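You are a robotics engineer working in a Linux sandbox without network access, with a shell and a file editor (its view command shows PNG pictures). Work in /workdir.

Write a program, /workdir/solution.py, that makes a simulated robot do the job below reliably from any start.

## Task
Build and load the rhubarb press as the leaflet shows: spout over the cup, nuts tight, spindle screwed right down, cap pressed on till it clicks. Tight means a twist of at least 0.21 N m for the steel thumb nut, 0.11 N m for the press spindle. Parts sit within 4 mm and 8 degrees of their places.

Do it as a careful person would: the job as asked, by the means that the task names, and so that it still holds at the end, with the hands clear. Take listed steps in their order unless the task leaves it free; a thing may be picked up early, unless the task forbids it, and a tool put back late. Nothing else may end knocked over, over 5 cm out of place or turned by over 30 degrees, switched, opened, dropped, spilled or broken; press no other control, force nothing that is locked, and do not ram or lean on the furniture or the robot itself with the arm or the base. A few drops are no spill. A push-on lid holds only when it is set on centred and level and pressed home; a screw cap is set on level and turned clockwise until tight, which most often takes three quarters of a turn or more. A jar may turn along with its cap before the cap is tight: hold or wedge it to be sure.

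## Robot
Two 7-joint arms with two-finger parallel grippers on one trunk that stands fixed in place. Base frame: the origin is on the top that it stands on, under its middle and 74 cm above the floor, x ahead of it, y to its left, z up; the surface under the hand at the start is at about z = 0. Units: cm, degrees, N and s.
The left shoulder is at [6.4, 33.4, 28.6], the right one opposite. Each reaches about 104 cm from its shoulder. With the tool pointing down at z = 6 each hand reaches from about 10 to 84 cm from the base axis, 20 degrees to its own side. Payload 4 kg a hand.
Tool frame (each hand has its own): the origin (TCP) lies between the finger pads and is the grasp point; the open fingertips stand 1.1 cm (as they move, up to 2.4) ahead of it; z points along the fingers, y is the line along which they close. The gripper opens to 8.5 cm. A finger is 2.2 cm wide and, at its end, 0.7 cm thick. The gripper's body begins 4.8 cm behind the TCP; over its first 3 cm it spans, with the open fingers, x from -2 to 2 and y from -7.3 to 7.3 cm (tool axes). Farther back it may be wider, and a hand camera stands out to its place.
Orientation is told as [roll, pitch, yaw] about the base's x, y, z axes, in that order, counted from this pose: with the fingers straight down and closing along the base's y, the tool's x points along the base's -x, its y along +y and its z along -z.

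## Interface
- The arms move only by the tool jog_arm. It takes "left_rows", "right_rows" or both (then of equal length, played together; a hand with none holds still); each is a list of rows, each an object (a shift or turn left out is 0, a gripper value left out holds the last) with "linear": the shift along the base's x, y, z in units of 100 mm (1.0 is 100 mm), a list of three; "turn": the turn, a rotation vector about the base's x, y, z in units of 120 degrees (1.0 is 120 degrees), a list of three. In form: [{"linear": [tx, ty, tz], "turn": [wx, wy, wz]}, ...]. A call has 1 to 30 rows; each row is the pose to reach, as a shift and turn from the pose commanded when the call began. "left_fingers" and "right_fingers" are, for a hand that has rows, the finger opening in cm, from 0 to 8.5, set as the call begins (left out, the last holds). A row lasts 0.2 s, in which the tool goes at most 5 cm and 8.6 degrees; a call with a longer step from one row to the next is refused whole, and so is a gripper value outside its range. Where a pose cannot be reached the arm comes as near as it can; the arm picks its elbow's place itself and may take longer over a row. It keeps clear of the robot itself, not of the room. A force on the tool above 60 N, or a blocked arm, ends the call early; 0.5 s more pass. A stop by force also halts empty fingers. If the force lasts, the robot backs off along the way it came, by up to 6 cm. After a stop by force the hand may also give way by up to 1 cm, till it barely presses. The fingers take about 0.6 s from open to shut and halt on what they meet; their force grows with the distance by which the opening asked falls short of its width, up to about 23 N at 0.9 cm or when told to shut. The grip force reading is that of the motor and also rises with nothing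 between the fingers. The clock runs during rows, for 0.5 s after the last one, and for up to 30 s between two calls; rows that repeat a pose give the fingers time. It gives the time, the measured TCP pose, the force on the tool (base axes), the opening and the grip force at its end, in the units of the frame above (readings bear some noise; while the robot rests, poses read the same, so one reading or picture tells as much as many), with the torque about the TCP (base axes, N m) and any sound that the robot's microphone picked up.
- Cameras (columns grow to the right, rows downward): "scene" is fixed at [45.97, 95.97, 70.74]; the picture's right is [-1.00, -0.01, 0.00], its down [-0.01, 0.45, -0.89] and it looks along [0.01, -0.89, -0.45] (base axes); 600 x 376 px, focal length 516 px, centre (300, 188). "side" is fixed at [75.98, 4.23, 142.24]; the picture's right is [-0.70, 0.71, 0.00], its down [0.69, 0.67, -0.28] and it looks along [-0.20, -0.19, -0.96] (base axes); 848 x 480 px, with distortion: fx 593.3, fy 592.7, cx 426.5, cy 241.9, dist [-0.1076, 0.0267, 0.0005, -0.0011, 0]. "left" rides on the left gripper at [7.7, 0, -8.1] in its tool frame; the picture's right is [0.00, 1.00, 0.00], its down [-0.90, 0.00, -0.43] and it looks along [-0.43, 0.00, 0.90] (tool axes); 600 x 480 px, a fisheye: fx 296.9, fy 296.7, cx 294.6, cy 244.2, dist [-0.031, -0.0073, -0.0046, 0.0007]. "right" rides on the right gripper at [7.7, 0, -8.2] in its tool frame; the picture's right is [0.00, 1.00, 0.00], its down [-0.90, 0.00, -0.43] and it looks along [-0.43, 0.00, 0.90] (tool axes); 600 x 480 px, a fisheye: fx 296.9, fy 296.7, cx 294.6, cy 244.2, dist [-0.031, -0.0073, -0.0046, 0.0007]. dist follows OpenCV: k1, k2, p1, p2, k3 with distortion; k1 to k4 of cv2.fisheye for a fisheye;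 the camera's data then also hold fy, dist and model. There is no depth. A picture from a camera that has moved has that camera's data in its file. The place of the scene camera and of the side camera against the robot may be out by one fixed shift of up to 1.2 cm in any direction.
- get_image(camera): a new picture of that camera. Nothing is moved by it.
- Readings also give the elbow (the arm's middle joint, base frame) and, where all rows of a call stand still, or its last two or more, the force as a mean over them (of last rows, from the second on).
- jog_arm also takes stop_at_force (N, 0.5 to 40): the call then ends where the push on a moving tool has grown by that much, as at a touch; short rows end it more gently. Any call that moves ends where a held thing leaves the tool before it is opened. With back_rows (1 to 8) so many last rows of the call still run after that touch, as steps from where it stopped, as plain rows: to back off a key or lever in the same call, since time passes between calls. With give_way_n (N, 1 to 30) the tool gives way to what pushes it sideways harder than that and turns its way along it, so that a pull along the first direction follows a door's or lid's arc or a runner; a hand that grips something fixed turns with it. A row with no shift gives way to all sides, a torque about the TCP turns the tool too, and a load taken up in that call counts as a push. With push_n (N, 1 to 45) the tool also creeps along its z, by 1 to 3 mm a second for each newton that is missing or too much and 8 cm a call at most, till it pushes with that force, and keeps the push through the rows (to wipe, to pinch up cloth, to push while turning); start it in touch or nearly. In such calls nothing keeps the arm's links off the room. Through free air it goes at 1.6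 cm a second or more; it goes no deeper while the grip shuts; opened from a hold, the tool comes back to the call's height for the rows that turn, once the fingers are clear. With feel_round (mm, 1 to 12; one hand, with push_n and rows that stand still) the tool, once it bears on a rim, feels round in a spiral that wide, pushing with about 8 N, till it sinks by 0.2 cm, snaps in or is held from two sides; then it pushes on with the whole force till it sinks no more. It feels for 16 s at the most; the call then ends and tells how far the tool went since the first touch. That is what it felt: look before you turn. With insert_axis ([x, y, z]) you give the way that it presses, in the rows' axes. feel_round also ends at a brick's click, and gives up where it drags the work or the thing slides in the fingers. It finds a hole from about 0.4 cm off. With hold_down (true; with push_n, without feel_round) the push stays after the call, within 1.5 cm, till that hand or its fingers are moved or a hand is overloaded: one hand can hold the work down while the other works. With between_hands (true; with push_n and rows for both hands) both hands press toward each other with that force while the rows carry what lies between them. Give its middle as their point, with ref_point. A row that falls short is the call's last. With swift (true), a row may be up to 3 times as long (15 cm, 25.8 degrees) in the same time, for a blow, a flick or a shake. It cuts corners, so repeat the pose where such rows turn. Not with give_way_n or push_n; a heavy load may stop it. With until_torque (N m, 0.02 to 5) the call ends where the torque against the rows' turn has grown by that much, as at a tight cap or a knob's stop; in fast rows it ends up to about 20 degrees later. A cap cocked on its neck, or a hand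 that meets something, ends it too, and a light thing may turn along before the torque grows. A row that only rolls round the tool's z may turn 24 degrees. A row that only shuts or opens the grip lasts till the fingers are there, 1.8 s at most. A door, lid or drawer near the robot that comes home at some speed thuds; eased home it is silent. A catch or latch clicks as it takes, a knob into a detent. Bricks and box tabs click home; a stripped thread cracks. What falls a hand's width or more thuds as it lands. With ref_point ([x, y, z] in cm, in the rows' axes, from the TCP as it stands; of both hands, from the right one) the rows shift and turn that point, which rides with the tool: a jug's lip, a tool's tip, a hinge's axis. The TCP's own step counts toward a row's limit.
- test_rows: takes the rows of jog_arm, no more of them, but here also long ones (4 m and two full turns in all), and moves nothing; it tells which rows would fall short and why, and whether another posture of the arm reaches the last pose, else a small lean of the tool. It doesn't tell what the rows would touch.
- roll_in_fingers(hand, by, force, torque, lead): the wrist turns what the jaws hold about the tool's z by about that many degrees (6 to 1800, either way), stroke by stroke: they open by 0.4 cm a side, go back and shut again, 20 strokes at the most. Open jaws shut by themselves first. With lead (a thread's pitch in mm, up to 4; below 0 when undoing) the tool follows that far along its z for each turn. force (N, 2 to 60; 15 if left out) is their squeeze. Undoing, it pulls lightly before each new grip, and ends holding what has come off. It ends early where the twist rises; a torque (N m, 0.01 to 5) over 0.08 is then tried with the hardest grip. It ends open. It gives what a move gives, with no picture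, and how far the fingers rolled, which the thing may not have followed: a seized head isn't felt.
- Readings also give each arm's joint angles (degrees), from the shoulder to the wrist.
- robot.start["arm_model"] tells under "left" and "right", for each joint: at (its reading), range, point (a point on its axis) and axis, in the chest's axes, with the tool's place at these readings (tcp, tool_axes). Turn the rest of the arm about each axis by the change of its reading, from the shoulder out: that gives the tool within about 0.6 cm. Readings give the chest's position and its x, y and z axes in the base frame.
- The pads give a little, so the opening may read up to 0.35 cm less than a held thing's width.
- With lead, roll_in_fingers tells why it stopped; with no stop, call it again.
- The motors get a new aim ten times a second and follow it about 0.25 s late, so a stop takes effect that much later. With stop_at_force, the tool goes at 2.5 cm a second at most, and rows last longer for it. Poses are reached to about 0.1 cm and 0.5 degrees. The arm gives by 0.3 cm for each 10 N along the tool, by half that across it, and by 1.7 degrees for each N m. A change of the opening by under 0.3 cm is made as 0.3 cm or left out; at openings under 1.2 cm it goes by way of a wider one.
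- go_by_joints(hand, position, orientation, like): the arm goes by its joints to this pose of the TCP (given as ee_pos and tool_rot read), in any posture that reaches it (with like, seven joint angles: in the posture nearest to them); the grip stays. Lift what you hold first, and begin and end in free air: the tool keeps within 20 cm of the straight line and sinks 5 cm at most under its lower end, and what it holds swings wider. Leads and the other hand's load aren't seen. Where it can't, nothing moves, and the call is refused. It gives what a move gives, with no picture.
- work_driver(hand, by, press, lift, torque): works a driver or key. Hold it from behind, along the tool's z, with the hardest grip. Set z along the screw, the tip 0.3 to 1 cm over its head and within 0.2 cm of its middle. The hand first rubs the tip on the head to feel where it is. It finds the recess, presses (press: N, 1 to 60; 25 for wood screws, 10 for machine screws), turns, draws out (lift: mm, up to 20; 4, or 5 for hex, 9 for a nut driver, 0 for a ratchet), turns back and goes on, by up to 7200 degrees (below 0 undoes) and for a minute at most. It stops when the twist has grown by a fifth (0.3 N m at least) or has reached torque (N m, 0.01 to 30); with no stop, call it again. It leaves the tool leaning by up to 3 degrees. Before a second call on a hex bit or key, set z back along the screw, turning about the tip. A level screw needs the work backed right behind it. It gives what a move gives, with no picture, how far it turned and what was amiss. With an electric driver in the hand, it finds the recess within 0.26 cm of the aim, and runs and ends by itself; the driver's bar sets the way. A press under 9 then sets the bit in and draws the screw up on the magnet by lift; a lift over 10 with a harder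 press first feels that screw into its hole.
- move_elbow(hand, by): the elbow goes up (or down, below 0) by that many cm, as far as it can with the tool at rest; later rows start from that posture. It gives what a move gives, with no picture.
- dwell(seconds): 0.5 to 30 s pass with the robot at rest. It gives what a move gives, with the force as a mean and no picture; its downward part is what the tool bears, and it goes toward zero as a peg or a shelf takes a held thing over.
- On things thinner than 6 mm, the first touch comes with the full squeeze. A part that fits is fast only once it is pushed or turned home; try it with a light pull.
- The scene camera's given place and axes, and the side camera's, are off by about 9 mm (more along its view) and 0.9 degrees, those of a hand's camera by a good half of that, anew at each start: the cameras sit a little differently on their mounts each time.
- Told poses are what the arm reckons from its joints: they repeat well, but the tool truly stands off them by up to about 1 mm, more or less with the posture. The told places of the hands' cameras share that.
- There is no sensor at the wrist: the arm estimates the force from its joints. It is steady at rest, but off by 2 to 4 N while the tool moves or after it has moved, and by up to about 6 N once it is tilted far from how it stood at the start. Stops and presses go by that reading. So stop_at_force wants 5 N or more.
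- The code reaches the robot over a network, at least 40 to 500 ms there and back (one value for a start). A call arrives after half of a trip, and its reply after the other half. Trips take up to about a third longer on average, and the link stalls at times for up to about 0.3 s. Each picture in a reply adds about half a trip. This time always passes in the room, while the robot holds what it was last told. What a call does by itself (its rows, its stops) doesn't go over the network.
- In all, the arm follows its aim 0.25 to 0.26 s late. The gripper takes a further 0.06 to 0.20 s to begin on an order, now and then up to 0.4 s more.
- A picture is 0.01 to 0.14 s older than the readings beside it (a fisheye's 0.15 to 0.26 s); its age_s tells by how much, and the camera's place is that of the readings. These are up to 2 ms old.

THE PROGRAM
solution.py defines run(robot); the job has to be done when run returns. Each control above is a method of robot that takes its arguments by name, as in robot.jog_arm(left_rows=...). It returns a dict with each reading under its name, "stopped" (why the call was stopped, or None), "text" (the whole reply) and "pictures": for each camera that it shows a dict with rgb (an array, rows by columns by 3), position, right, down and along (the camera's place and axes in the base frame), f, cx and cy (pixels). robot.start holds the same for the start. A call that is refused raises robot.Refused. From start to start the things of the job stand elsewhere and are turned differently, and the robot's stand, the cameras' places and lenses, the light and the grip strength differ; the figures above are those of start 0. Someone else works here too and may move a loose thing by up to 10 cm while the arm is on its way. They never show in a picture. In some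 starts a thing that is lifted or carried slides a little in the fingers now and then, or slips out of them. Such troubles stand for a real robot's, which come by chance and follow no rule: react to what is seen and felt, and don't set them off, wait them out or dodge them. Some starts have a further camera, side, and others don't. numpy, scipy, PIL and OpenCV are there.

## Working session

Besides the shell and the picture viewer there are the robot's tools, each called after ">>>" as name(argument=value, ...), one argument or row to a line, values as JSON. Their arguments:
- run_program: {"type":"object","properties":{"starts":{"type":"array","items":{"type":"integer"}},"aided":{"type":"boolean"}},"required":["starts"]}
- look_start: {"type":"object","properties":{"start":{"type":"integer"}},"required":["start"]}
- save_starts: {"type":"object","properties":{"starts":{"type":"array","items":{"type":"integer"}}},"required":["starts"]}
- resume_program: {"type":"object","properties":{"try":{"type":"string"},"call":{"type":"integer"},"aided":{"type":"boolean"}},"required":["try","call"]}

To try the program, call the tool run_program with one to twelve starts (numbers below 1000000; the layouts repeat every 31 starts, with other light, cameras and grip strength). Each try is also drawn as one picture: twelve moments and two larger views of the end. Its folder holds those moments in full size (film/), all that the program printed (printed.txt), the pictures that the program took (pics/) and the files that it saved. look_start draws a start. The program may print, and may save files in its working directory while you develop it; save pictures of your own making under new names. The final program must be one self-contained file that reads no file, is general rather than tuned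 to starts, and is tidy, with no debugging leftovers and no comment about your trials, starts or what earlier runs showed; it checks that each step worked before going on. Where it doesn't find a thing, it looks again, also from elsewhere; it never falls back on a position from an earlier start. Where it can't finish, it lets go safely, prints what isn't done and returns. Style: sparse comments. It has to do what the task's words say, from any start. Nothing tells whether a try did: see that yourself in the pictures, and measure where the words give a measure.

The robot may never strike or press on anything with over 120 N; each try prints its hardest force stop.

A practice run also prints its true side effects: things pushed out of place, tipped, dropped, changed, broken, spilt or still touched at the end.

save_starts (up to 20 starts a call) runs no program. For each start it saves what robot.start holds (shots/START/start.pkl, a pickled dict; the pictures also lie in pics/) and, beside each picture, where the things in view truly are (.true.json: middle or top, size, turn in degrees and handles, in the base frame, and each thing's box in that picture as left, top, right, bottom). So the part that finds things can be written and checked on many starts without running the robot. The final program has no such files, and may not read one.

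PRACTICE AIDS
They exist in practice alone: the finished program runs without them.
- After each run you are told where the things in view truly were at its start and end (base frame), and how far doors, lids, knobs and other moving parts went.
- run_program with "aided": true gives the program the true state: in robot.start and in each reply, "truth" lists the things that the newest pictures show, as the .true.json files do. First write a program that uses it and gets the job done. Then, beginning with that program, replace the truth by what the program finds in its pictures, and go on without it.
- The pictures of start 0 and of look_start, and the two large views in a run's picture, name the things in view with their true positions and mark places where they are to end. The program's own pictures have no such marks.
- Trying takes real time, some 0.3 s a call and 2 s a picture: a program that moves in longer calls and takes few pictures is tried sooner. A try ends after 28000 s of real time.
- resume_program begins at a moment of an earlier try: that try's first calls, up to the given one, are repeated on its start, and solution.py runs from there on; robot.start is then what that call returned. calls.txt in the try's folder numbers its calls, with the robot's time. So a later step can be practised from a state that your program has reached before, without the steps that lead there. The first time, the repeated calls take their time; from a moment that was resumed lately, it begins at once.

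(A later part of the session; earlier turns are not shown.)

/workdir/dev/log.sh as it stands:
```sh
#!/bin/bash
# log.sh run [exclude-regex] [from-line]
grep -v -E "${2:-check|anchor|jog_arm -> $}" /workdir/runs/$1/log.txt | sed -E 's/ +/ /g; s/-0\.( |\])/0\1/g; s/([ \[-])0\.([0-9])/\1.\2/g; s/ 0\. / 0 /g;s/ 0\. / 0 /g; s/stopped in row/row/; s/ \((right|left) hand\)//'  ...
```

>>> run_program(
  starts=[40,43,44,45,46,47],
  aided=true,
)

```text
start 40: the program ran to its end; ended at 60 s after 23 calls; force stops 0; side effects: none; picture: runs/032_start40/film.png
truly, at the start (base frame, cm): press base middle [58.7, -30.3, 9.2], turned 31.0 degrees; juice cup middle [52.0, -14.5, 1.8], turned 135.0 degrees; juice strainer middle [46.0, -4.0, 1.3], turned 175.0 degrees; juice pan middle [74.9, -41.1, 1.1], turned 134.0 degrees; press basket middle [84.5, -54.6, 2.9], turned 137.0 degrees; rhubarb pulp bag middle [70.5, -57.4, 0.9], turned -151.0 degrees; drain disc middle [62.6, -51.7, 0.5], turned 120.0 degrees; rhubarb pulp bag middle [61.3, -69.9, 0.9], turned 64.0 degrees; press plate middle [56.0, -59.0, 1.4], turned 23.0 degrees; press beam middle [17.3, -9.8, 0.9], turned 20.0 degrees; press handle middle [43.8, -49.6, 0.7], turned -59.0 degrees; steel thumb nut middle [44.1, -23.1, 0.8], turned 154.0 degrees; steel thumb nut middle [39.6, -26.9, 0.8], turned -21.0 degrees; press spindle middle [40.1, -11.8, 1.4], turned -48.0 degrees; spindle cap middle [28.2, -1.3, 0.9], turned 168.0 degrees; rhubarb press leaflet middle [26.6, -56.8, 13.3], turned 135.0 degrees
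truly, at the end (base frame, cm): press base middle [58.7, -30.3, 9.2], turned 31.0 degrees; juice cup middle [52.0, -14.5, 1.8], turned 135.0 degrees; juice strainer middle [46.0, -4.0, 1.3], turned 175.0 degrees; juice pan middle [74.9, -41.1, 1.1], turned 134.0 degrees; press basket middle [84.5, -54.6, 2.9], turned 137.0 degrees; rhubarb pulp bag middle [70.5, -57.4, 0.9], turned -151.0 degrees; drain disc middle [62.6, -51.7, 0.5], turned 120.0 degrees; rhubarb pulp bag middle [61.3, -69.9, 0.9], turned 64.0 degrees; press plate middle [56.0, -59.0, 1.4], turned 23.0 degrees; press beam middle [17.3, -9.8, 0.9], turned 20.0 degrees; press handle middle [43.8, -49.6, 0.7], turned -59.0 degrees; steel thumb nut middle [44.1, -23.1, 0.8], turned 154.0 degrees; steel thumb nut middle [39.6, -26.9, 0.8], turned -21.0 degrees; press spindle middle [40.1, -11.8, 1.4], turned -48.0 degrees; spindle cap middle [28.2, -1.3, 0.9], turned 168.0 degrees; spindle holder middle [37.5, -16.2, 2.3], turned 135.0 degrees

start 43: the program ran to its end; ended at 67 s after 27 calls; force stops 0; side effects: none; picture: runs/032_start43/film.png
truly, at the start (base frame, cm): press base middle [33.0, -53.5, 9.2], turned 90.0 degrees; juice cup middle [47.1, -36.3, 1.8], turned 135.0 degrees; juice strainer middle [14.9, -20.8, 1.3], turned 98.0 degrees; juice pan middle [43.9, -73.2, 1.1], turned -70.0 degrees; press basket middle [49.9, -92.7, 2.9], turned 68.0 degrees; rhubarb pulp bag middle [16.9, -45.5, 0.9], turned -59.0 degrees; drain disc middle [18.8, -94.0, 0.5], turned 173.0 degrees; rhubarb pulp bag middle [27.4, -74.9, 0.9], turned 72.0 degrees; press plate middle [16.9, -79.6, 1.4], turned -30.0 degrees; press beam middle [39.1, -6.8, 0.9], turned 115.0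 degrees; press handle middle [17.2, -65.0, 0.7], turned 133.0 degrees; steel thumb nut middle [46.4, -49.8, 0.8], turned 149.0 degrees; steel thumb nut middle [20.0, -29.4, 0.8], turned 7.0 degrees; press spindle middle [30.9, -26.0, 1.4], turned 92.0 degrees; spindle cap middle [37.7, -37.1, 0.9], turned 27.0 degrees; rhubarb press leaflet middle [0.3, -62.1, 13.3], turned 88.0 degrees
truly, at the end (base frame, cm): press base middle [33.0, -53.5, 9.2], turned 90.0 degrees; juice cup middle [47.1, -36.3, 1.8], turned 135.0 degrees; juice strainer middle [14.9, -20.8, 1.3], turned 98.0 degrees; juice pan middle [43.9, -73.2, 1.1], turned -70.0 degrees; press basket middle [49.9, -92.7, 2.9], turned 68.0 degrees; rhubarb pulp bag middle [16.9, -45.5, 0.9], turned -59.0 degrees; drain disc middle [18.8, -94.0, 0.5], turned 173.0 degrees; rhubarb pulp bag middle [27.4, -74.9, 0.9], turned 72.0 degrees; press plate middle [16.9, -79.6, 1.4], turned -30.0 degrees; press beam middle [39.1, -6.8, 0.9], turned 115.0 degrees; press handle middle [17.2, -65.0, 0.7], turned 133.0 degrees; steel thumb nut middle [46.4, -49.8, 0.8], turned 149.0 degrees; steel thumb nut middle [20.0, -29.4, 0.8], turned 7.0 degrees; press spindle middle [30.9, -26.0, 1.4], turned 92.0 degrees; spindle cap middle [37.7, -37.1, 0.9], turned 27.0 degrees; spindle holder middle [35.0, -28.0, 2.3], turned 90.0 degrees

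start 44: the program ran to its end; ended at 65 s after 25 calls; force stops 0; side effects: none; picture: runs/032_start44/film.png
truly, at the start (base frame, cm): press base middle [54.1, -35.7, 9.2], turned 135.0 degrees; juice cup middle [62.8, -22.6, 1.8], turned -106.0 degrees; juice strainer middle [24.1, -6.4, 1.3], turned -78.0 degrees; juice pan middle [77.5, -39.4, 1.1], turned -139.0 degrees; press basket middle [90.6, -51.1, 2.9], turned 136.0 degrees; rhubarb pulp bag middle [54.8, -65.7, 0.9], turned 123.0 degrees; drain disc middle [68.7, -53.1, 0.5], turned -83.0 degrees; rhubarb pulp bag middle [67.4, -64.7, 0.9], turned 26.0 degrees; press plate middle [46.6, -52.0, 1.4], turned -74.0 degrees; press beam middle [29.7, -28.5, 0.9], turned 144.0 degrees; press handle middle [34.6, -8.8, 0.7], turned -138.0 degrees; steel thumb nut middle [45.5, -23.7, 0.8], turned -143.0 degrees; steel thumb nut middle [38.9, -23.7, 0.8], turned 44.0 degrees; press spindle middle [42.8, -11.0, 4.2], turned 153.0 degrees; spindle cap middle [44.6, -0.8, 0.9], turned -29.0 degrees; rhubarb press leaflet middle [26.4, -60.6, 13.3], turned 138.0 degrees
truly, at the end (base frame, cm): press base middle [54.1, -35.7, 9.2], turned 135.0 degrees; juice cup middle [62.8, -22.6, 1.8], turned -106.0 degrees; juice strainer middle [24.1, -6.4, 1.3], turned -78.0 degrees; juice pan middle [77.5, -39.4, 1.1], turned -139.0 degrees; press basket middle [90.6, -51.1, 2.9], turned 136.0 degrees; rhubarb pulp bag middle [54.8, -65.7, 0.9], turned 123.0 degrees; drain disc middle [68.7, -53.1, 0.5], turned -83.0 degrees; rhubarb pulp bag middle [67.4, -64.7, 0.9], turned 26.0 degrees; press plate middle [46.6, -52.0, 1.4], turned -74.0 degrees; press beam middle [29.7, -28.5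, 0.9], turned 144.0 degrees; press handle middle [34.6, -8.8, 0.7], turned -138.0 degrees; steel thumb nut middle [45.5, -23.7, 0.8], turned -143.0 degrees; steel thumb nut middle [38.9, -23.7, 0.8], turned 44.0 degrees; press spindle middle [42.8, -11.0, 4.2], turned 153.0 degrees; spindle cap middle [44.6, -0.8, 0.9], turned -29.0 degrees; spindle holder middle [42.8, -11.0, 2.3], turned 153.0 degrees

start 45: the program ran to its end; ended at 69 s after 27 calls; force stops 0; side effects: none; picture: runs/032_start45/film.png
truly, at the start (base frame, cm): press base middle [41.0, 46.3, 9.2], turned -48.0 degrees; juice cup middle [16.4, 40.0, 1.8], turned 34.0 degrees; juice strainer middle [25.7, 54.6, 1.3], turned -90.0 degrees; juice pan middle [49.0, 65.4, 1.1], turned -143.0 degrees; press basket middle [55.7, 79.2, 2.9], turned -94.0 degrees; rhubarb pulp bag middle [81.1, 58.8, 0.9], turned 171.0 degrees; drain disc middle [66.6, 73.4, 0.5], turned 156.0 degrees; rhubarb pulp bag middle [58.0, 52.1, 0.9], turned 111.0 degrees; press plate middle [69.9, 49.7, 1.4], turned -48.0 degrees; press beam middle [24.8, 8.8, 0.9], turned -60.0 degrees; press handle middle [23.0, 22.6, 0.7], turned -42.0 degrees; steel thumb nut middle [31.5, 26.6, 0.8], turned 85.0 degrees; steel thumb nut middle [47.3, 28.6, 0.8], turned -33.0 degrees; press spindle middle [25.8, 38.6, 4.2], turned -136.0 degrees; spindle cap middle [22.5, 34.1, 0.9], turned -80.0 degrees; rhubarb press leaflet middle [62.7, 16.0, 13.3], turned -148.0 degrees
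truly, at the end (base frame, cm): press base middle [41.0, 46.3, 9.2], turned -48.0 degrees; juice cup middle [16.4, 40.0, 1.8], turned 34.0 degrees; juice strainer middle [25.7, 54.6, 1.3], turned -90.0 degrees; juice pan middle [49.0, 65.4, 1.1], turned -143.0 degrees; press basket middle [55.7, 79.2, 2.9], turned -94.0 degrees; rhubarb pulp bag middle [81.1, 58.8, 0.9], turned 171.0 degrees; drain disc middle [66.6, 73.4, 0.5], turned 156.0 degrees; rhubarb pulp bag middle [58.0, 52.1, 0.9], turned 111.0 degrees; press plate middle [69.9, 49.7, 1.4], turned -48.0 degrees; press beam middle [24.8, 8.8, 0.9], turned -60.0 degrees; press handle middle [23.0, 22.6, 0.7], turned -42.0 degrees; steel thumb nut middle [31.5, 26.6, 0.8], turned 85.0 degrees; steel thumb nut middle [47.3, 28.6, 0.8], turned -33.0 degrees; press spindle middle [25.8, 38.6, 4.2], turned -136.0 degrees; spindle cap middle [22.5, 34.1, 0.9], turned -80.0 degrees; spindle holder middle [25.8, 38.6, 2.3], turned -136.0 degrees

start 46: the program ran to its end; ended at 67 s after 24 calls; force stops 0; side effects: none; picture: runs/032_start46/film.png
truly, at the start (base frame, cm): press base middle [35.3, -64.1, 9.2], turned -11.0 degrees; juice cup middle [52.7, -55.9, 1.8], turned -70.0 degrees; juice strainer middle [22.6, -37.4, 1.3], turned 115.0 degrees; juice pan middle [43.3, -87.4, 1.1], turned 156.0 degrees; press basket middle [48.0, -103.8, 2.9], turned -172.0 degrees; rhubarb pulp bag middle [30.5, -89.9, 0.9], turned 75.0 degrees; drain disc middle [17.2, -82.4, 0.5], turned -18.0 degrees; rhubarb pulp bag middle [32.0, -101.9, 0.9], turned 25.0 degrees; press plate middle [14.4, -96.1, 1.4], turned 32.0 degrees; press beam middle [17.9, -23.3, 0.9], turned 171.0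 degrees; press handle middle [19.3, -70.6, 0.7], turned -82.0 degrees; steel thumb nut middle [24.8, -47.5, 0.8], turned 20.0 degrees; steel thumb nut middle [34.0, -49.6, 0.8], turned 98.0 degrees; press spindle middle [43.7, -45.5, 1.4], turned -29.0 degrees; spindle cap middle [35.1, -28.1, 0.9], turned -38.0 degrees; rhubarb press leaflet middle [-2.3, -63.1, 13.3], turned 97.0 degrees
truly, at the end (base frame, cm): press base middle [35.3, -64.1, 9.2], turned -11.0 degrees; juice cup middle [52.7, -55.9, 1.8], turned -70.0 degrees; juice strainer middle [22.6, -37.4, 1.3], turned 115.0 degrees; juice pan middle [43.3, -87.4, 1.1], turned 156.0 degrees; press basket middle [48.0, -103.8, 2.9], turned -172.0 degrees; rhubarb pulp bag middle [30.5, -89.9, 0.9], turned 75.0 degrees; drain disc middle [17.2, -82.4, 0.5], turned -18.0 degrees; rhubarb pulp bag middle [32.0, -101.9, 0.9], turned 25.0 degrees; press plate middle [14.4, -96.1, 1.4], turned 32.0 degrees; press beam middle [17.9, -23.3, 0.9], turned 171.0 degrees; press handle middle [19.3, -70.6, 0.7], turned -82.0 degrees; steel thumb nut middle [24.8, -47.5, 0.8], turned 20.0 degrees; steel thumb nut middle [34.0, -49.6, 0.8], turned 98.0 degrees; press spindle middle [43.7, -45.5, 1.4], turned -29.0 degrees; spindle cap middle [35.1, -28.1, 0.9], turned -38.0 degrees; spindle holder middle [35.0, -38.0, 2.3], turned 90.0 degrees

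start 47: the program ran to its end; ended at 107 s after 31 calls; force stops 0; side effects: none; picture: runs/032_start47/film.png
truly, at the start (base frame, cm): press base middle [53.9, -34.7, 9.2], turned 138.0 degrees; juice cup middle [58.4, -16.9, 1.8], turned 45.0 degrees; juice strainer middle [12.5, -13.4, 1.3], turned 92.0 degrees; juice pan middle [75.3, -41.0, 1.1], turned 137.0 degrees; press basket middle [91.6, -51.4, 2.9], turned 146.0 degrees; rhubarb pulp bag middle [68.1, -71.3, 0.9], turned 84.0 degrees; drain disc middle [78.9, -58.3, 0.5], turned 68.0 degrees; rhubarb pulp bag middle [58.4, -57.5, 0.9], turned 39.0 degrees; press plate middle [42.0, -47.5, 1.4], turned 175.0 degrees; press beam middle [28.9, 0.2, 0.9], turned 40.0 degrees; press handle middle [50.5, -10.0, 0.7], turned 165.0 degrees; steel thumb nut middle [34.2, -23.6, 0.8], turned 136.0 degrees; steel thumb nut middle [35.0, -32.3, 0.8], turned 50.0 degrees; press spindle middle [42.9, -17.2, 1.4], turned -82.0 degrees; spindle cap middle [39.3, 1.4, 0.9], turned -113.0 degrees; rhubarb press leaflet middle [33.2, -63.3, 13.3], turned 137.0 degrees
truly, at the end (base frame, cm): press base middle [53.9, -34.7, 9.2], turned 138.0 degrees; juice cup middle [58.4, -16.9, 1.8], turned 45.0 degrees; juice strainer middle [12.5, -13.4, 1.3], turned 92.0 degrees; juice pan middle [75.3, -41.0, 1.1], turned 137.0 degrees; press basket middle [91.6, -51.4, 2.9], turned 146.0 degrees; rhubarb pulp bag middle [68.1, -71.3, 0.9], turned 84.0 degrees; drain disc middle [78.9, -58.3, 0.5], turned 68.0 degrees; rhubarb pulp bag middle [58.4, -57.5, 0.9], turned 39.0 degrees; press plate middle [42.0, -47.5, 1.4], turned 175.0 degrees; press beam middle [28.9, 0.2, 0.9], turned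 40.0 degrees; press handle middle [50.5, -10.0, 0.7], turned 165.0 degrees; steel thumb nut middle [34.2, -23.6, 0.8], turned 136.0 degrees; steel thumb nut middle [35.0, -32.3, 0.8], turned 50.0 degrees; press spindle middle [42.9, -17.2, 1.4], turned -82.0 degrees; spindle cap middle [39.3, 1.4, 0.9], turned -113.0 degrees; brass thumb nut middle [89.1, -61.5, 0.8], turned 135.0 degrees
```

```bash
cd /workdir && ls && ls src dev && wc -l src/*.py && cat dev/go.sh dev/build.sh dev/dryall.sh dev/brief.sh
```

```text
__pycache__
dev
pics
runs
shots
solution.py
src
start0
dev:
base0.py
brief.sh
build.sh
ct.npy
dry.py
dryall.sh
ex1.py
ex_base.py
ex_survey.py
fs.py
full.py
go.sh
held.py
lib.py
log.sh
m.py
meas.py
mont.py
mount0.npy
mount1.npy
pk.py
replay.py
sub.py
surv.py
t1.py
why.py
z_dev.py

src:
a_geom.py
b_arm.py
c_view.py
d_shapes.py
e_fit.py
f_find.py
g_world.py
h_hand.py
i_plan.py
j_eye.py
k_move.py
l_job.py
  102 src/a_geom.py
   83 src/b_arm.py
   85 src/c_view.py
  230 src/d_shapes.py
   72 src/e_fit.py
  232 src/f_find.py
  170 src/g_world.py
  162 src/h_hand.py
   73 src/i_plan.py
  148 src/j_eye.py
  246 src/k_move.py
  272 src/l_job.py
 1875 total
#!/bin/bash
# go.sh [run call [redo]]
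cd /workdir; if [ -n "$1" ]; then echo "RESUME=('$1',$2); REDO='$3'" > /tmp/res.py; else echo > /tmp/res.py; fi
dev/build.sh dev/full.py /tmp/res.py
#!/bin/bash
cd /workdir; python3 - "$@" <<'PY'
import sys,glob
fs=sorted(glob.glob('src/[a-x]_*.py'))+['dev/z_dev.py']+sys.argv[1:]
open('solution.py','w').write('\n\n\n'.join(open(f).read().strip() for f in fs)+'\n')
PY
python3 -m py_compile solution.py
#!/bin/bash
cd /workdir; export OMP_NUM_THREADS=1 OPENBLAS_NUM_THREADS=1; (python3 dev/dry.py $(seq 0 2 30) > /tmp/o1 2>&1 & python3 dev/dry.py $(seq 1 2 30) > /tmp/o2 2>&1; wait)
if grep -q Traceback /tmp/o1 /tmp/o2; then tail -qn 6 /tmp/o1 /tmp/o2; else sort -n /tmp/o1 /tmp/o2 | sed 's/TROUBLE //g; s/no hand can get hold of the [a-z0-9]*/NOHOLD/g' | cut -c1-300; fi
#!/bin/bash
for r in /workdir/runs/$1*; do r=$(basename $r); echo "== $r"; /workdir/dev/log.sh $r 'check|anchor|jog_arm -> $|#[0-9]+ load|#[0-9]+ seat|lowered|gripped|: force$|MARK|\] ways|inspect|roll_in|calibrated|measure |rolled|wanted|heard: snap' 1 ${2:-170} | awk '{k=$0; sub(/^[^ ]* /,"",k); if (!(k in s)) print; s[k]=1}'; done
```

```bash
cd /workdir && cat src/a_geom.py src/b_arm.py src/c_view.py src/d_shapes.py
```

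```text
"""Builds and loads the rhubarb press, in the leaflet's order. Lengths are in cm."""
import contextlib
import copy
import functools
import itertools
import math

import cv2
import numpy as np
from scipy import ndimage
from scipy.spatial import ConvexHull
from scipy.spatial.transform import Rotation

# ---------------------------------------------------------------- frames

DOWN = np.diag([-1.0, 1.0, -1.0])
UP = np.array([0.0, 0.0, 1.0])


def unit(v):
    v = np.asarray(v, float)
    return v / np.maximum(np.linalg.norm(v, axis=-1, keepdims=True), 1e-12)


def wrap(angle, period=360.0):
    return (angle + period / 2) % period - period / 2


def heading(v):
    return math.degrees(math.atan2(v[1], v[0]))


def rot(axis, degrees):
    return Rotation.from_rotvec(np.eye(3)["xyz".index(axis)] * degrees, degrees=True).as_matrix()


def frame(place=(0, 0, 0), axes=np.eye(3)):
    T = np.eye(4)
    T[:3, :3], T[:3, 3] = axes, place
    return T


def flat(x, y, z=0.0, yaw=0.0):
    return frame((x, y, z), rot("z", yaw))


def twist(v):
    """Frame from a shift and a rotation vector in radians."""
    return frame(v[:3], Rotation.from_rotvec(v[3:6]).as_matrix())


def inv(T):
    return frame(-T[:3, :3].T @ T[:3, 3], T[:3, :3].T)


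def apply(T, points):
    return np.asarray(points, float) @ T[:3, :3].T + T[:3, 3]


def shifted(T, by):
    return frame(T[:3, 3] + by, T[:3, :3])


def raised(T, dz):
    return shifted(T, UP * dz)


def yaw_of(T):
    return heading(T[:3, 0])


def lean_of(T):
    return math.degrees(math.acos(np.clip(T[2, 2], -1, 1)))


def turn_between(A, B):
    return Rotation.from_matrix(B[:3, :3] @ A[:3, :3].T).as_rotvec(degrees=True)


def apart(A, B):
    return float(np.linalg.norm(A[:2, 3] - B[:2, 3]))


def distances(points, others):
    return np.linalg.norm(np.asarray(points)[:, None, :2] - np.asarray(others)[None, :, :2], axis=2)


def between(A, B, t):
    R = Rotation.from_rotvec(turn_between(A, B) * t, degrees=True).as_matrix()
    return frame(A[:3, 3] + t * (B[:3, 3] - A[:3, 3]), R @ A[:3, :3])


def tool_frame(place, yaw, pitch=0.0):
    """Tool pose whose camera looks toward yaw; a pitch below 0 swings the fingers that way too."""
    return frame(place, rot("z", yaw) @ rot("y", pitch) @ DOWN)


def reading_frame(reply, side):
    R = Rotation.from_euler("xyz", reply[side + "_tool_rot"], degrees=True).as_matrix()
    return frame(reply[side + "_ee_pos"], R @ DOWN)


# ---------------------------------------------------------------- arm model

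class Arm:
    """Kinematics of one arm, for many postures at a time."""

    def __init__(self, start, side):
        model = start["arm_model"][side]
        chest = frame(start["chest position"], np.array(start["chest axes"]).T)
        self.at = np.array(model["at"])
        self.low, self.high = np.array(model["range"]).T
        self.low[1] = -20  # the elbow stays near the shoulder till the walls are known
        self.points = apply(chest, model["point"])
        self.axes = unit(np.array(model["axis"]) @ chest[:3, :3].T)
        self.tool = chest @ frame(model["tcp"], Rotation.from_matrix(np.array(model["tool_axes"]).T).as_matrix())
        self.cross = np.array([np.cross(np.eye(3), a) for a in self.axes])
        tool, points, axes = (v[0] for v in self.chain(np.zeros((1, 7))))
        self.sign = np.sign([axes[i, 1 if i % 2 else 2] for i in range(7)])
        self.straight = tool[:3, :3]
        self.shoulder = np.array([*points[0, :2], points[1, 2]])
        self.upper, self.fore = points[3, 2] - points[1, 2], points[5, 2] - points[3, 2]
        self.wrist = tool[2, 3] - points[5, 2]

    def chain(self, q):
        """Tool frames, and the points and axes of the joints."""
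        a = np.radians(np.atleast_2d(q) - self.at)
        n = len(a)
        R, t = np.tile(np.eye(3), (n, 1, 1)), np.zeros((n, 3))
        points, axes = np.empty((n, 7, 3)), np.empty((n, 7, 3))
        for i, K in enumerate(self.cross):
            points[:, i], axes[:, i] = R @ self.points[i] + t, R @ self.axes[i]
            R = R @ (np.eye(3) + np.sin(a[:, i, None, None]) * K + (1 - np.cos(a[:, i, None, None])) * (K @ K))
            t = points[:, i] - R @ self.points[i]
        T = np.tile(np.eye(4), (n, 1, 1))
        T[:, :3, :3], T[:, :3, 3] = R, t
        return T @ self.tool, points, axes

    def refine(self, q, goals, free=np.ones(7), rounds=8):
        """Postures near q that reach the goals, and which of them do."""
        q = np.array(q, float)
        for _ in range(rounds + 1):
            T, points, axes = self.chain(q)
            turn = Rotation.from_matrix(goals[:, :3, :3] @ T[:, :3, :3].transpose(0, 2, 1)).as_rotvec()
            error = np.hstack([goals[:, :3, 3] - T[:, :3, 3], 30 * turn])
            miss = np.linalg.norm(error, axis=1)
            if miss.max() < 0.02:
                break
            J = np.concatenate([np.cross(axes, T[:, None, :3, 3] - points), 30 * axes], 2) * free[:, None]
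            step = J @ np.linalg.solve(J.transpose(0, 2, 1) @ J + 0.3 * np.eye(6), error[..., None])
            q += np.clip(np.degrees(step[..., 0]), -20, 20)
        return q, miss < 0.1

    def solve(self, goals, swivel=0.0, flip=False):
        """Elbow-up postures with the third joint at swivel, and how far they keep from their limits."""
        goals = np.asarray(goals).reshape(-1, 4, 4)
        w = goals[:, :3, 3] - self.wrist * goals[:, :3, 2] - self.shoulder
        bend = np.arccos(np.clip(((w ** 2).sum(1) - self.upper ** 2 - self.fore ** 2) / (2 * self.upper * self.fore), -1, 1))
        s = math.radians(swivel)
        a, b, c = self.fore * np.sin(bend) * math.cos(s), self.fore * np.sin(bend) * math.sin(s), self.upper + self.fore * np.cos(bend)
        lift = np.arccos(np.clip(w[:, 2] / np.hypot(a, c), -1, 1)) - np.arctan2(a, c)
        swing = np.arctan2(w[:, 1], w[:, 0]) - np.arctan2(b, a * np.cos(lift) + c * np.sin(lift))
        forearm = Rotation.from_euler("ZYZ", np.c_[swing, lift, np.full(len(w), s)]) * Rotation.from_euler("Y", bend[:, None])
        M = forearm.as_matrix().transpose(0, 2, 1) @ goals[:, :3, :3] @ self.straight.T
        roll = np.arctan2(M[:, 1, 2], M[:, 0, 2])
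        roll = np.where((np.abs(roll) > math.pi / 2) != flip, roll - np.copysign(math.pi, roll), roll)
        M = Rotation.from_euler("Z", -roll[:, None]).as_matrix() @ M
        q = np.degrees(np.c_[swing, lift, np.full(len(w), s), bend, roll,
                             np.arctan2(M[:, 0, 2], M[:, 2, 2]), np.arctan2(M[:, 1, 0], M[:, 1, 1])]) * self.sign
        q, ok = self.refine(q, goals, np.array([1, 1, 0, 1, 1, 1, 1.0]))
        q = wrap(q)
        return q, np.where(ok, self.slack(q), -1.0)

    def cramped(self, q, roll):
        """By how much the wrist lacks the room to roll so far either way."""
        return np.maximum(roll - np.minimum(q[..., 6] - self.low[6], self.high[6] - q[..., 6]), 0)

    def slack(self, q):
        """Least room to a joint limit, as a share of the room wanted."""
        wanted = np.array([10, 8, 10, 2.5, 10, 4, 12.0])
        room = np.minimum(q - self.low, self.high - q)
        room[..., 3] = np.minimum(self.high[3] - q[..., 3], (q[..., 3] - 12) / 4)
        return (room / wanted).min(-1)


# ---------------------------------------------------------------- pictures

TONES = {
    "bench": ((-0.1, 0.04), (-0.12, 0.07), (-9, 9)),
    "thing": ((0.11, 9), (-9, 9), (-9, 9)),
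    "red": ((0.8, 9), (-0.1, 0.45), (-9, -0.2)),
    "pink": ((0.4, 1.1), (0.15, 0.5), (-0.6, 0.6)),
    "brass": ((0.2, 0.7), (-9, -0.35), (-1.2, 9)),
    "grey": ((0.11, 0.26), (0.09, 0.4), (-0.6, 9)),
    "pale": ((0.11, 0.26), (0.09, 0.3), (0.15, 9)),
    "black": ((0.11, 0.3), (0.09, 0.4), (-9, -0.55)),
    "walnut": ((0.28, 0.65), (-0.15, 0.2), (-1.6, -0.3)),
    "pine": ((0.22, 0.5), (-0.35, 0.05), (-0.4, 0.7)),
}


def likeness(tones, name):
    low, high = np.float32(TONES[name]).T
    off = np.maximum(np.maximum(low - tones, tones - high), 0) / np.float32([0.06 + 0.25 * max(low[0], 0), 0.1, 0.4])
    return np.maximum(1 - off @ np.ones(3, np.float32), 0)


class View:
    """One picture with its camera; tool and gap are those of the hand that carries it."""

    def __init__(self, picture, mount=np.eye(4), tool=None, gap=None):
        self.rgb = np.ascontiguousarray(picture["rgb"][..., :3], np.float32)
        axes = Rotation.from_matrix(np.c_[picture["right"], picture["down"], picture["along"]]).as_matrix()
        self.told = frame(picture["position"], axes)
        self.pose = self.told @ mount
        self.f = np.array([picture["f"], picture.get("fy", picture["f"])])
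        self.centre = np.array([picture["cx"], picture["cy"]]) - 0.5
        self.dist = np.array(picture.get("dist", np.zeros(5)))
        self.fisheye = picture.get("model") == "fisheye"
        self.tool, self.gap = tool, gap
        self.size = np.array(self.rgb.shape[1::-1])
        self.level = float(np.median(np.linalg.norm(self.rgb[60:-120:8, 120:-120:8], axis=2)))
        self.light = (self.rgb / self.level) ** 2

    def lens(self, c):
        """Pixels of points given in the camera's frame; far outside the picture where not seen."""
        r, k = np.hypot(c[..., 0], c[..., 1]) + 1e-9, self.dist
        angle = np.arctan2(r, c[..., 2])
        if self.fisheye:
            s = angle ** 2
            xy = c[..., :2] * (angle * (1 + s * (k[0] + s * (k[1] + s * (k[2] + s * k[3])))) / r)[..., None]
        else:
            xy = c[..., :2] / np.maximum(c[..., 2:], 1e-6)
            s = (xy ** 2).sum(-1, keepdims=True)
            xy = xy * (1 + s * (k[0] + s * k[1]))
        return np.where((angle < (1.05 if self.fisheye else 0.85))[..., None], xy * self.f + self.centre, -1e4)

    def project(self, points):
        return self.lens(apply(inv(self.pose), points))

    def inside(self, pixels, border=2):
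        within = (pixels >= border) & (pixels <= self.size - 1 - border)
        return within[..., 0] & within[..., 1]

    @staticmethod
    def sample(pixels, image):
        pixels = np.asarray(pixels, np.float32)
        grid = pixels.reshape(len(pixels), -1, 2)
        values = cv2.remap(image, grid, None, cv2.INTER_LINEAR, borderMode=cv2.BORDER_REPLICATE)
        return values.reshape(pixels.shape[:-1] + image.shape[2:])

    def soft(self):
        return cv2.GaussianBlur(self.rgb, (0, 0), np.clip(30 / self.pose[2, 3], 0.7, 2))

    def tones(self):
        """Log of red over green, of blue over green and of brightness, each against the bench."""
        log = np.log(self.soft + 3)
        tones = np.dstack([log[..., 0] - log[..., 1], log[..., 2] - log[..., 1], log[..., 1]])
        green = tones[(tones[..., 0] < -0.04) & (tones[..., 1] < -0.04) & (tones[..., 2] > 3.3)][::7, :2]
        bench = np.median(green, 0) if len(green) else np.array([-0.2, -0.3])
        for reach in (0.12, 0.08, 0.06):
            near = np.linalg.norm(green - bench, axis=1) < reach
            bench = green[near].mean(0) if near.any() else bench
        tones[..., :2] -= bench
        bare = (np.linalg.norm(tones[..., :2], axis=2) < 0.06).astype(np.float32)
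        light = [sum(w * cv2.blur(v, (n, n)) for w, n in ((1, 81), (0.02, 601))) for v in (bare * tones[..., 2], bare)]
        tones[..., 2] -= light[0] / (light[1] + 1e-9)
        return tones
# ---------------------------------------------------------------- shapes

class Solid:
    """A box, or a tube along its own z where a bore is given."""

    def __init__(self, pose, half, bore=None):
        self.pose, self.back, self.half, self.bore = pose, inv(pose), np.array(half, float), bore

    def distance(self, points):
        x, y, z = self.back[:3, :3] @ points.T + self.back[:3, 3:]
        if self.bore is None:
            d = [np.abs(x) - self.half[0], np.abs(y) - self.half[1], np.abs(z) - self.half[2]]
        else:
            r = np.hypot(x, y)
            d = [np.maximum(r - self.half[0], self.bore - r) if self.bore else r - self.half[0], np.abs(z) - self.half[2]]
        return np.sqrt((np.maximum(d, 0) ** 2).sum(0)) + np.minimum(np.max(d, 0), 0)

    def hides(self, eye, points, grow):
        p = self.back[:3, :3] @ points.T + self.back[:3, 3:]
        d = apply(self.back, eye)[:, None] - p
        d[d == 0] = 1e-9
        half = self.half[:, None] + grow
        a, b = (-half - p) / d, (half - p) / d
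        near, far = np.maximum(np.minimum(a, b).max(0), 0), np.minimum(np.maximum(a, b).min(0), 1)
        crossed = near < far
        if self.bore is not None and crossed.any():
            p, d, near, far = p[:2, crossed], d[:2, crossed], near[crossed], far[crossed]
            closest = np.clip(-(p * d).sum(0) / (d * d).sum(0), near, far)
            r = [np.hypot(*(p + t * d)) for t in (closest, near, far)]
            crossed[crossed] = (r[0] < half[0]) & (np.maximum(r[1], r[2]) > self.bore - grow)
        return crossed

    def cloud(self):
        p = np.array(list(itertools.product(*(np.linspace(-h, h, 2 + int(1.6 * h)) for h in self.half))))
        if self.bore is not None:
            r = np.hypot(p[:, 0], p[:, 1]) + 1e-9
            p[:, :2] *= (np.clip(r, self.bore, self.half[0]) / r)[:, None]
        return apply(self.pose, p)


def tube(r, z0, z1, bore=0.0, x=0.0, y=0.0):
    return Solid(flat(x, y, (z0 + z1) / 2), (r, r, (z1 - z0) / 2), bore)


def box(hx, hy, z0, z1, x=0.0, y=0.0, yaw=0.0):
    return Solid(flat(x, y, (z0 + z1) / 2, yaw), (hx, hy, (z1 - z0) / 2))


def circle(r, z, x=0.0, y=0.0, span=(0, 360)):
    """Edge samples: rows of a point and the edge's direction there."""
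    n = max(4, int((span[1] - span[0]) / 360 * min(16 + 16 * r, 72)))
    a = np.radians(span[0] + (np.arange(n) + 0.5) / n * (span[1] - span[0]))
    return np.c_[x + r * np.cos(a), y + r * np.sin(a), np.full(n, z), -np.sin(a), np.cos(a), np.zeros(n)]


def segment(a, b, spacing=0.4):
    a, b = np.array(a, float), np.array(b, float)
    n = max(3, int(np.linalg.norm(b - a) / spacing))
    return np.c_[a + (np.arange(n)[:, None] + 1) / (n + 1) * (b - a), np.tile(unit(b - a), (n, 1))]


def rectangle(hx, hy, z, trim=0.0, spacing=0.4):
    return np.vstack([segment((trim - hx, s * hy, z), (hx - trim, s * hy, z), spacing) for s in (1, -1)]
                     + [segment((s * hx, trim - hy, z), (s * hx, hy - trim, z), spacing / 2) for s in (1, -1)])


def outline(points, closed=True):
    points = np.array(points, float)
    return np.c_[points, unit(np.roll(points, -1, 0) - np.roll(points, 1, 0))][slice(None) if closed else slice(1, -1)]


class Shape:
    """Solids for clearance and hiding; edges, rods (x, y, r, z0, z1) and fine edges for fitting to pictures."""

    def __init__(self, solids, edges=(), rods=(), fine=()):
        self.solids, self.rods, self.fine = solids, rods, fine
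        self.edges = np.vstack([np.zeros((0, 6)), *edges])
        self.cloud = np.vstack([s.cloud() for s in solids])
        low, high = self.cloud.min(0), self.cloud.max(0)
        self.middle, self.reach = (low + high) / 2, np.linalg.norm(high - low) / 2
        self.bounds = Solid(frame(self.middle), (high - low) / 2)

    def edges_from(self, eye):
        lines = [self.edges, *(self.fine if np.linalg.norm(eye) < 22 else ())]
        for x, y, r, z0, z1 in self.rods:
            toward = math.atan2(eye[1] - y, eye[0] - x)
            spread = math.acos(min(1.0, r / max(math.hypot(eye[0] - x, eye[1] - y), 1e-6)))
            for a in (toward - spread, toward + spread):
                at = (x + r * math.cos(a), y + r * math.sin(a))
                lines.append(segment((*at, z0), (*at, z1), min(0.4, (z1 - z0) / 8)))
        return np.vstack(lines)

    def hides(self, eye, points, grow=-0.04):
        hidden = self.bounds.hides(eye, points, grow + 0.1)
        if hidden.any():
            near = points[hidden]
            hidden[hidden] = np.any([s.hides(eye, near, grow) for s in self.solids], 0)
        return hidden

    def distance(self, points):
        return np.min([s.distance(points) for s in self.solids], 0)


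POST_X, CUP_Y = 8.3, -9.45
PLATE_Z, BED_Z, FLOOR_Z, RIM_Z, SHOULDER_Z, BEAM_Z, STUD_Z = 0.9, 5.6, 6.0, 11.8, 15.85, 17.65, 18.4
LEAFLET_LEAN = frame(axes=rot("x", 63.0))


def base_shape():
    solids = [box(10, 5.25, 0, PLATE_Z, y=0.75), box(3.6, 4.25, 0, PLATE_Z, y=-8.75), tube(4.0, PLATE_Z, 4.6),
              tube(5.8, 4.6, BED_Z), box(9.9, 1.5, 3.8, BED_Z), tube(3.2, PLATE_Z, 1.4, 2.9, y=CUP_Y)]
    solids += [box(0.4, 0.6, 4.6, 6.5, 6.05 * math.cos(a), 6.05 * math.sin(a), math.degrees(a))
               for a in np.radians([45, 135, 225, 315])]
    edges = [segment((-3, -12.95, PLATE_Z), (3, -12.95, PLATE_Z)), circle(5.8, BED_Z, span=(55, 125)),
             circle(5.8, BED_Z, span=(235, 305))]
    rods = []
    for s in (1, -1):
        solids += [box(5.3, 2.5, 0, PLATE_Z, s * 4.8, -7.25, s * 53), tube(0.8, BED_Z, SHOULDER_Z, x=s * POST_X),
                   tube(0.4, SHOULDER_Z, STUD_Z, x=s * POST_X)]
        edges += [segment((s * 9.96, 5, PLATE_Z), (s * 9.96, -4, PLATE_Z)), segment((s * 2, 5.98, PLATE_Z), (s * 9, 5.98, PLATE_Z)),
                  segment((s * 9.96, -4.52, PLATE_Z), (s * 3.63, -12.93, PLATE_Z)),
                  circle(0.8, SHOULDER_Z, s * POST_X)[::2], circle(0.39, STUD_Z, s * POST_X)[::2]]
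        edges += [segment((s * 6, t * 1.5, BED_Z), (s * 9.6, t * 1.5, BED_Z), 0.6) for t in (1, -1)]
        rods += [(s * POST_X, 0, 0.8, 9.0, 15.5), (s * POST_X, 0, 0.39, 16.4, 18.3)]
    return Shape(solids, edges, rods)


class Pillow(Shape):
    """A bag: a rounded square with a seam, whose outline depends on where it is seen from."""

    def __init__(self, half=2.69, power=3.5, bend=0.52):
        a = np.radians(np.arange(0, 360, 6))
        r = half / (np.abs(np.cos(a)) ** power + np.abs(np.sin(a)) ** power) ** (1 / power)
        self.seam, self.bend = outline(np.c_[r * np.cos(a), r * np.sin(a), np.full(len(a), 0.9)]), bend
        super().__init__([tube(2.62, 0.6, 1.2), box(2.1, 2.1, 0.6, 1.2), tube(2.0, 0, 1.8)])

    def edges_from(self, eye):
        out = np.cross(self.seam[:, 3:], UP)
        core = self.seam[:, :3] - self.bend * out
        facing = ((eye - core) * out).sum(1)
        core[:, 2] = np.where(facing > self.bend, self.bend, 1.8 - self.bend)
        above = eye[2] - core[:, 2]
        a = np.arctan2(above, facing) - np.arccos(self.bend / np.hypot(above, facing))
        rim = np.c_[core + self.bend * (np.cos(a)[:, None] * out + np.sin(a)[:, None] * UP), self.seam[:, 3:]]
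        return np.vstack([rim, self.seam[(facing > 0.25 * above) & (above < 22)]])


def basket_shape():
    edges = []
    for a in np.arange(16) * 22.5:
        top = np.vstack([segment((r, -0.62, 5.8), (r, 0.62, 5.8)) for r in (3.7, 4.27)]
                        + [segment((3.7, y, 5.8), (4.27, y, 5.8))[1:2] for y in (-0.62, 0.62)])
        edges.append((top.reshape(-1, 3) @ rot("z", a).T).reshape(-1, 6))
    return Shape([tube(4.25, 0, 5.8, 3.72), tube(4.4, 0.5, 5.2, 4.0)], edges)


def leaflet_shape():
    board = rectangle(21, 14.85, 0, spacing=2.0) + [0, 14.85, 0, 0, 0, 0]
    return Shape([Solid(LEAFLET_LEAN @ flat(0, 14.85, -0.2), (21, 14.85, 0.2)), box(21, 6, 0, 12, y=13.3)],
                 [(board.reshape(-1, 3) @ LEAFLET_LEAN[:3, :3].T).reshape(-1, 6)])


SHAPES = {
    "base": base_shape(),
    "cup": Shape([tube(2.68, 0.1, 3.6, 2.4), tube(2.6, 0, 0.4)], [circle(2.7, 3.6), circle(2.39, 3.6)],
                 [(0, 0, 2.7, 0.5, 3.3)], [circle(2.66, 0.1)]),
    "strainer": Shape([tube(2.85, 1.85, 2.65, 2.55), tube(2.1, 0, 1.85)],
                      [circle(2.86, 2.65), circle(2.54, 2.65), circle(2.0, 1.82)], fine=[circle(2.86, 1.87)]),
    "pan": Shape([tube(5.5, 0, 2.2, 5.25), tube(5.5, 0, 0.25), box(0.95, 1.4, 0, 1.4, y=-6.8)],
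                 [circle(5.5, 2.2, span=(-78, 258)), circle(5.2, 2.2, span=(-78, 258)),
                  *(segment((x, -5.5, 2.2), (x, -8.2, 1.1), 0.25) for x in (-0.95, 0.95))], fine=[circle(5.5, 0.03)]),
    "basket": basket_shape(),
    "bag": Pillow(),
    "disc": Shape([tube(2.88, 0, 0.8), tube(2.75, 0, 0.9)], [circle(2.86, 0.86)],
                  fine=[circle(2.88, 0.05), *(circle(r + side, 0.9) for r in (0.59, 1.39, 2.22) for side in (-0.11, 0.11))]),
    "plate": Shape([tube(3.55, 0, 1.0), tube(1.4, 1.0, 2.8)], [circle(3.55, 1.0), circle(1.39, 2.8)],
                   [(0, 0, 1.4, 1.2, 2.7)], [circle(3.55, 0.03)]),
    "beam": Shape([box(9.9, 1.7, 0, 1.8)], [rectangle(9.9, 1.7, 1.8, spacing=0.7)],
                  fine=[circle(0.65, 1.8), circle(0.51, 1.8, POST_X), circle(0.51, 1.8, -POST_X)]),
    "nut": Shape([tube(1.45, 0.5, 1.55), tube(0.87, 0, 1.6)], [circle(1.47, 1.54), circle(0.42, 1.6)], fine=[circle(1.47, 0.54)]),
    "spindle": Shape([tube(0.6, 0, 4.1), tube(1.5, 4.1, 5.5), box(0.48, 0.48, 5.5, 6.8), tube(0.3, 6.8, 7.7)],
                     [circle(1.49, 4.15), circle(1.49, 5.45), circle(0.5, 0.05)],
                     [(0, 0, 0.57, 0.2, 4.0), (0, 0, 1.5, 4.1, 5.5), (0, 0, 0.3, 6.8, 7.6)]),
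    "square": Shape([tube(1.5, 4.1, 5.5), box(0.48, 0.48, 5.5, 6.8), tube(0.3, 6.8, 7.7)],
                    [circle(1.48, 5.48)[::2], rectangle(0.48, 0.48, 6.75, spacing=0.15), rectangle(0.48, 0.48, 5.5, spacing=0.1),
                     *(segment((x, y, 5.5), (x, y, 6.8), 0.15) for x in (-0.48, 0.48) for y in (-0.48, 0.48))]),
    "handle": Shape([box(5.2, 1.08, 0, 1.3)], [rectangle(5.2, 1.09, 1.3, 0.45, 0.55), rectangle(0.52, 0.52, 1.3, spacing=0.2)]),
    "cap": Shape([tube(1.08, 0, 1.4)], [circle(1.09, 1.4), circle(1.09, 0.05)], [(0, 0, 1.1, 0.1, 1.3)]),
    "holder": Shape([box(2.2, 2.2, 0, 4.5)], [rectangle(2.2, 2.2, 4.5, spacing=0.3), circle(0.68, 4.5)]),
    "leaflet": leaflet_shape(),
}


def tip_lead(gap):
    """How far the fingertips stand ahead of the TCP."""
    return 2.4 - 5.715 + math.sqrt(5.715 ** 2 - (gap / 2 - 0.6) ** 2)


@functools.lru_cache(maxsize=64)
def finger_shape(gap):
    tip, y = tip_lead(gap), gap / 2
    solids, edges = [box(2, 7.5, -9, -5.2)], []
    for s in (1, -1):
        link = frame((0, s * (y + 0.67), tip - 4.4), rot("x", -s * math.degrees(math.asin((y - 0.6) / 5.715))))
        solids += [Solid(link @ flat(0, 0, -2.5), (1.9, 0.65, 2.7)), box(1.3, 2.5, -8, tip - 3.95, y=s * (y + 2.5))]
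        solids += [box(1.1, 0.31, tip - 3.8, tip - 0.3, y=s * (y + 0.31)), box(0.75, 0.31, tip - 3.8, tip, y=s * (y + 0.31)),
                   box(0.75, 0.32, tip - 3.8, tip - 0.65, y=s * (y + 0.93))]
        edges += [segment((1.1, s * (y + dy), tip - 3.7), (1.1, s * (y + dy), tip - 0.5), 0.25) for dy in (0.07, 0.58)]
        edges += [segment((1.1, s * (y + 0.12), tip - 3.8), (1.1, s * (y + 0.53), tip - 3.8), 0.08),
                  segment((-0.7, s * y, tip), (0.7, s * y, tip), 0.15)]
    return Shape(solids, edges)


def hand_balls(gap):
    """Gripper and hand camera as rows of x, y, z and radius, in the tool frame."""
    tip, y = tip_lead(gap), gap / 2
    balls = [(0, 0, -6.6, 1.9), (0, 0, -11, 3.9), (8.1, 0, -8.9, 2.2), (5.3, 0, -10.8, 1.2)]
    balls += [(0, 0, -z, 4.8) for z in (15, 19, 23, 27)]
    for s in (1, -1):
        balls += [(x, s * (y + 0.33), tip - dz, 0.33) for x in (-0.75, 0, 0.75) for dz in (0.36, 1.1, 2.0, 3.0)]
        balls += [(x, s * (y + 0.9), tip - dz, 0.38) for x in (-0.4, 0.4) for dz in (1.05, 2.0, 3.0)]
        elbow, hip = np.array([y + 2.35, tip - 5.0]), np.array([6.15 + 0.06 * gap, -6.5 - 0.27 * gap])
        balls += [(x, s * (y + 0.8), tip - 4.3, 0.75) for x in (-1.2, 0, 1.2)]
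        for t in np.linspace(0, 1, 4):
            link = elbow + t * (hip - elbow)
            balls += [(x, s * link[0], link[1], 0.85) for x in (-0.8, 0.8)]
        balls += [(0, s * 2.4, -7.5, 2.1), (-4.2, s * 1.1, -8.5, 1.6), (6.0, s * 2.8, -15.2, 2.3)]
    return np.array(balls)
```

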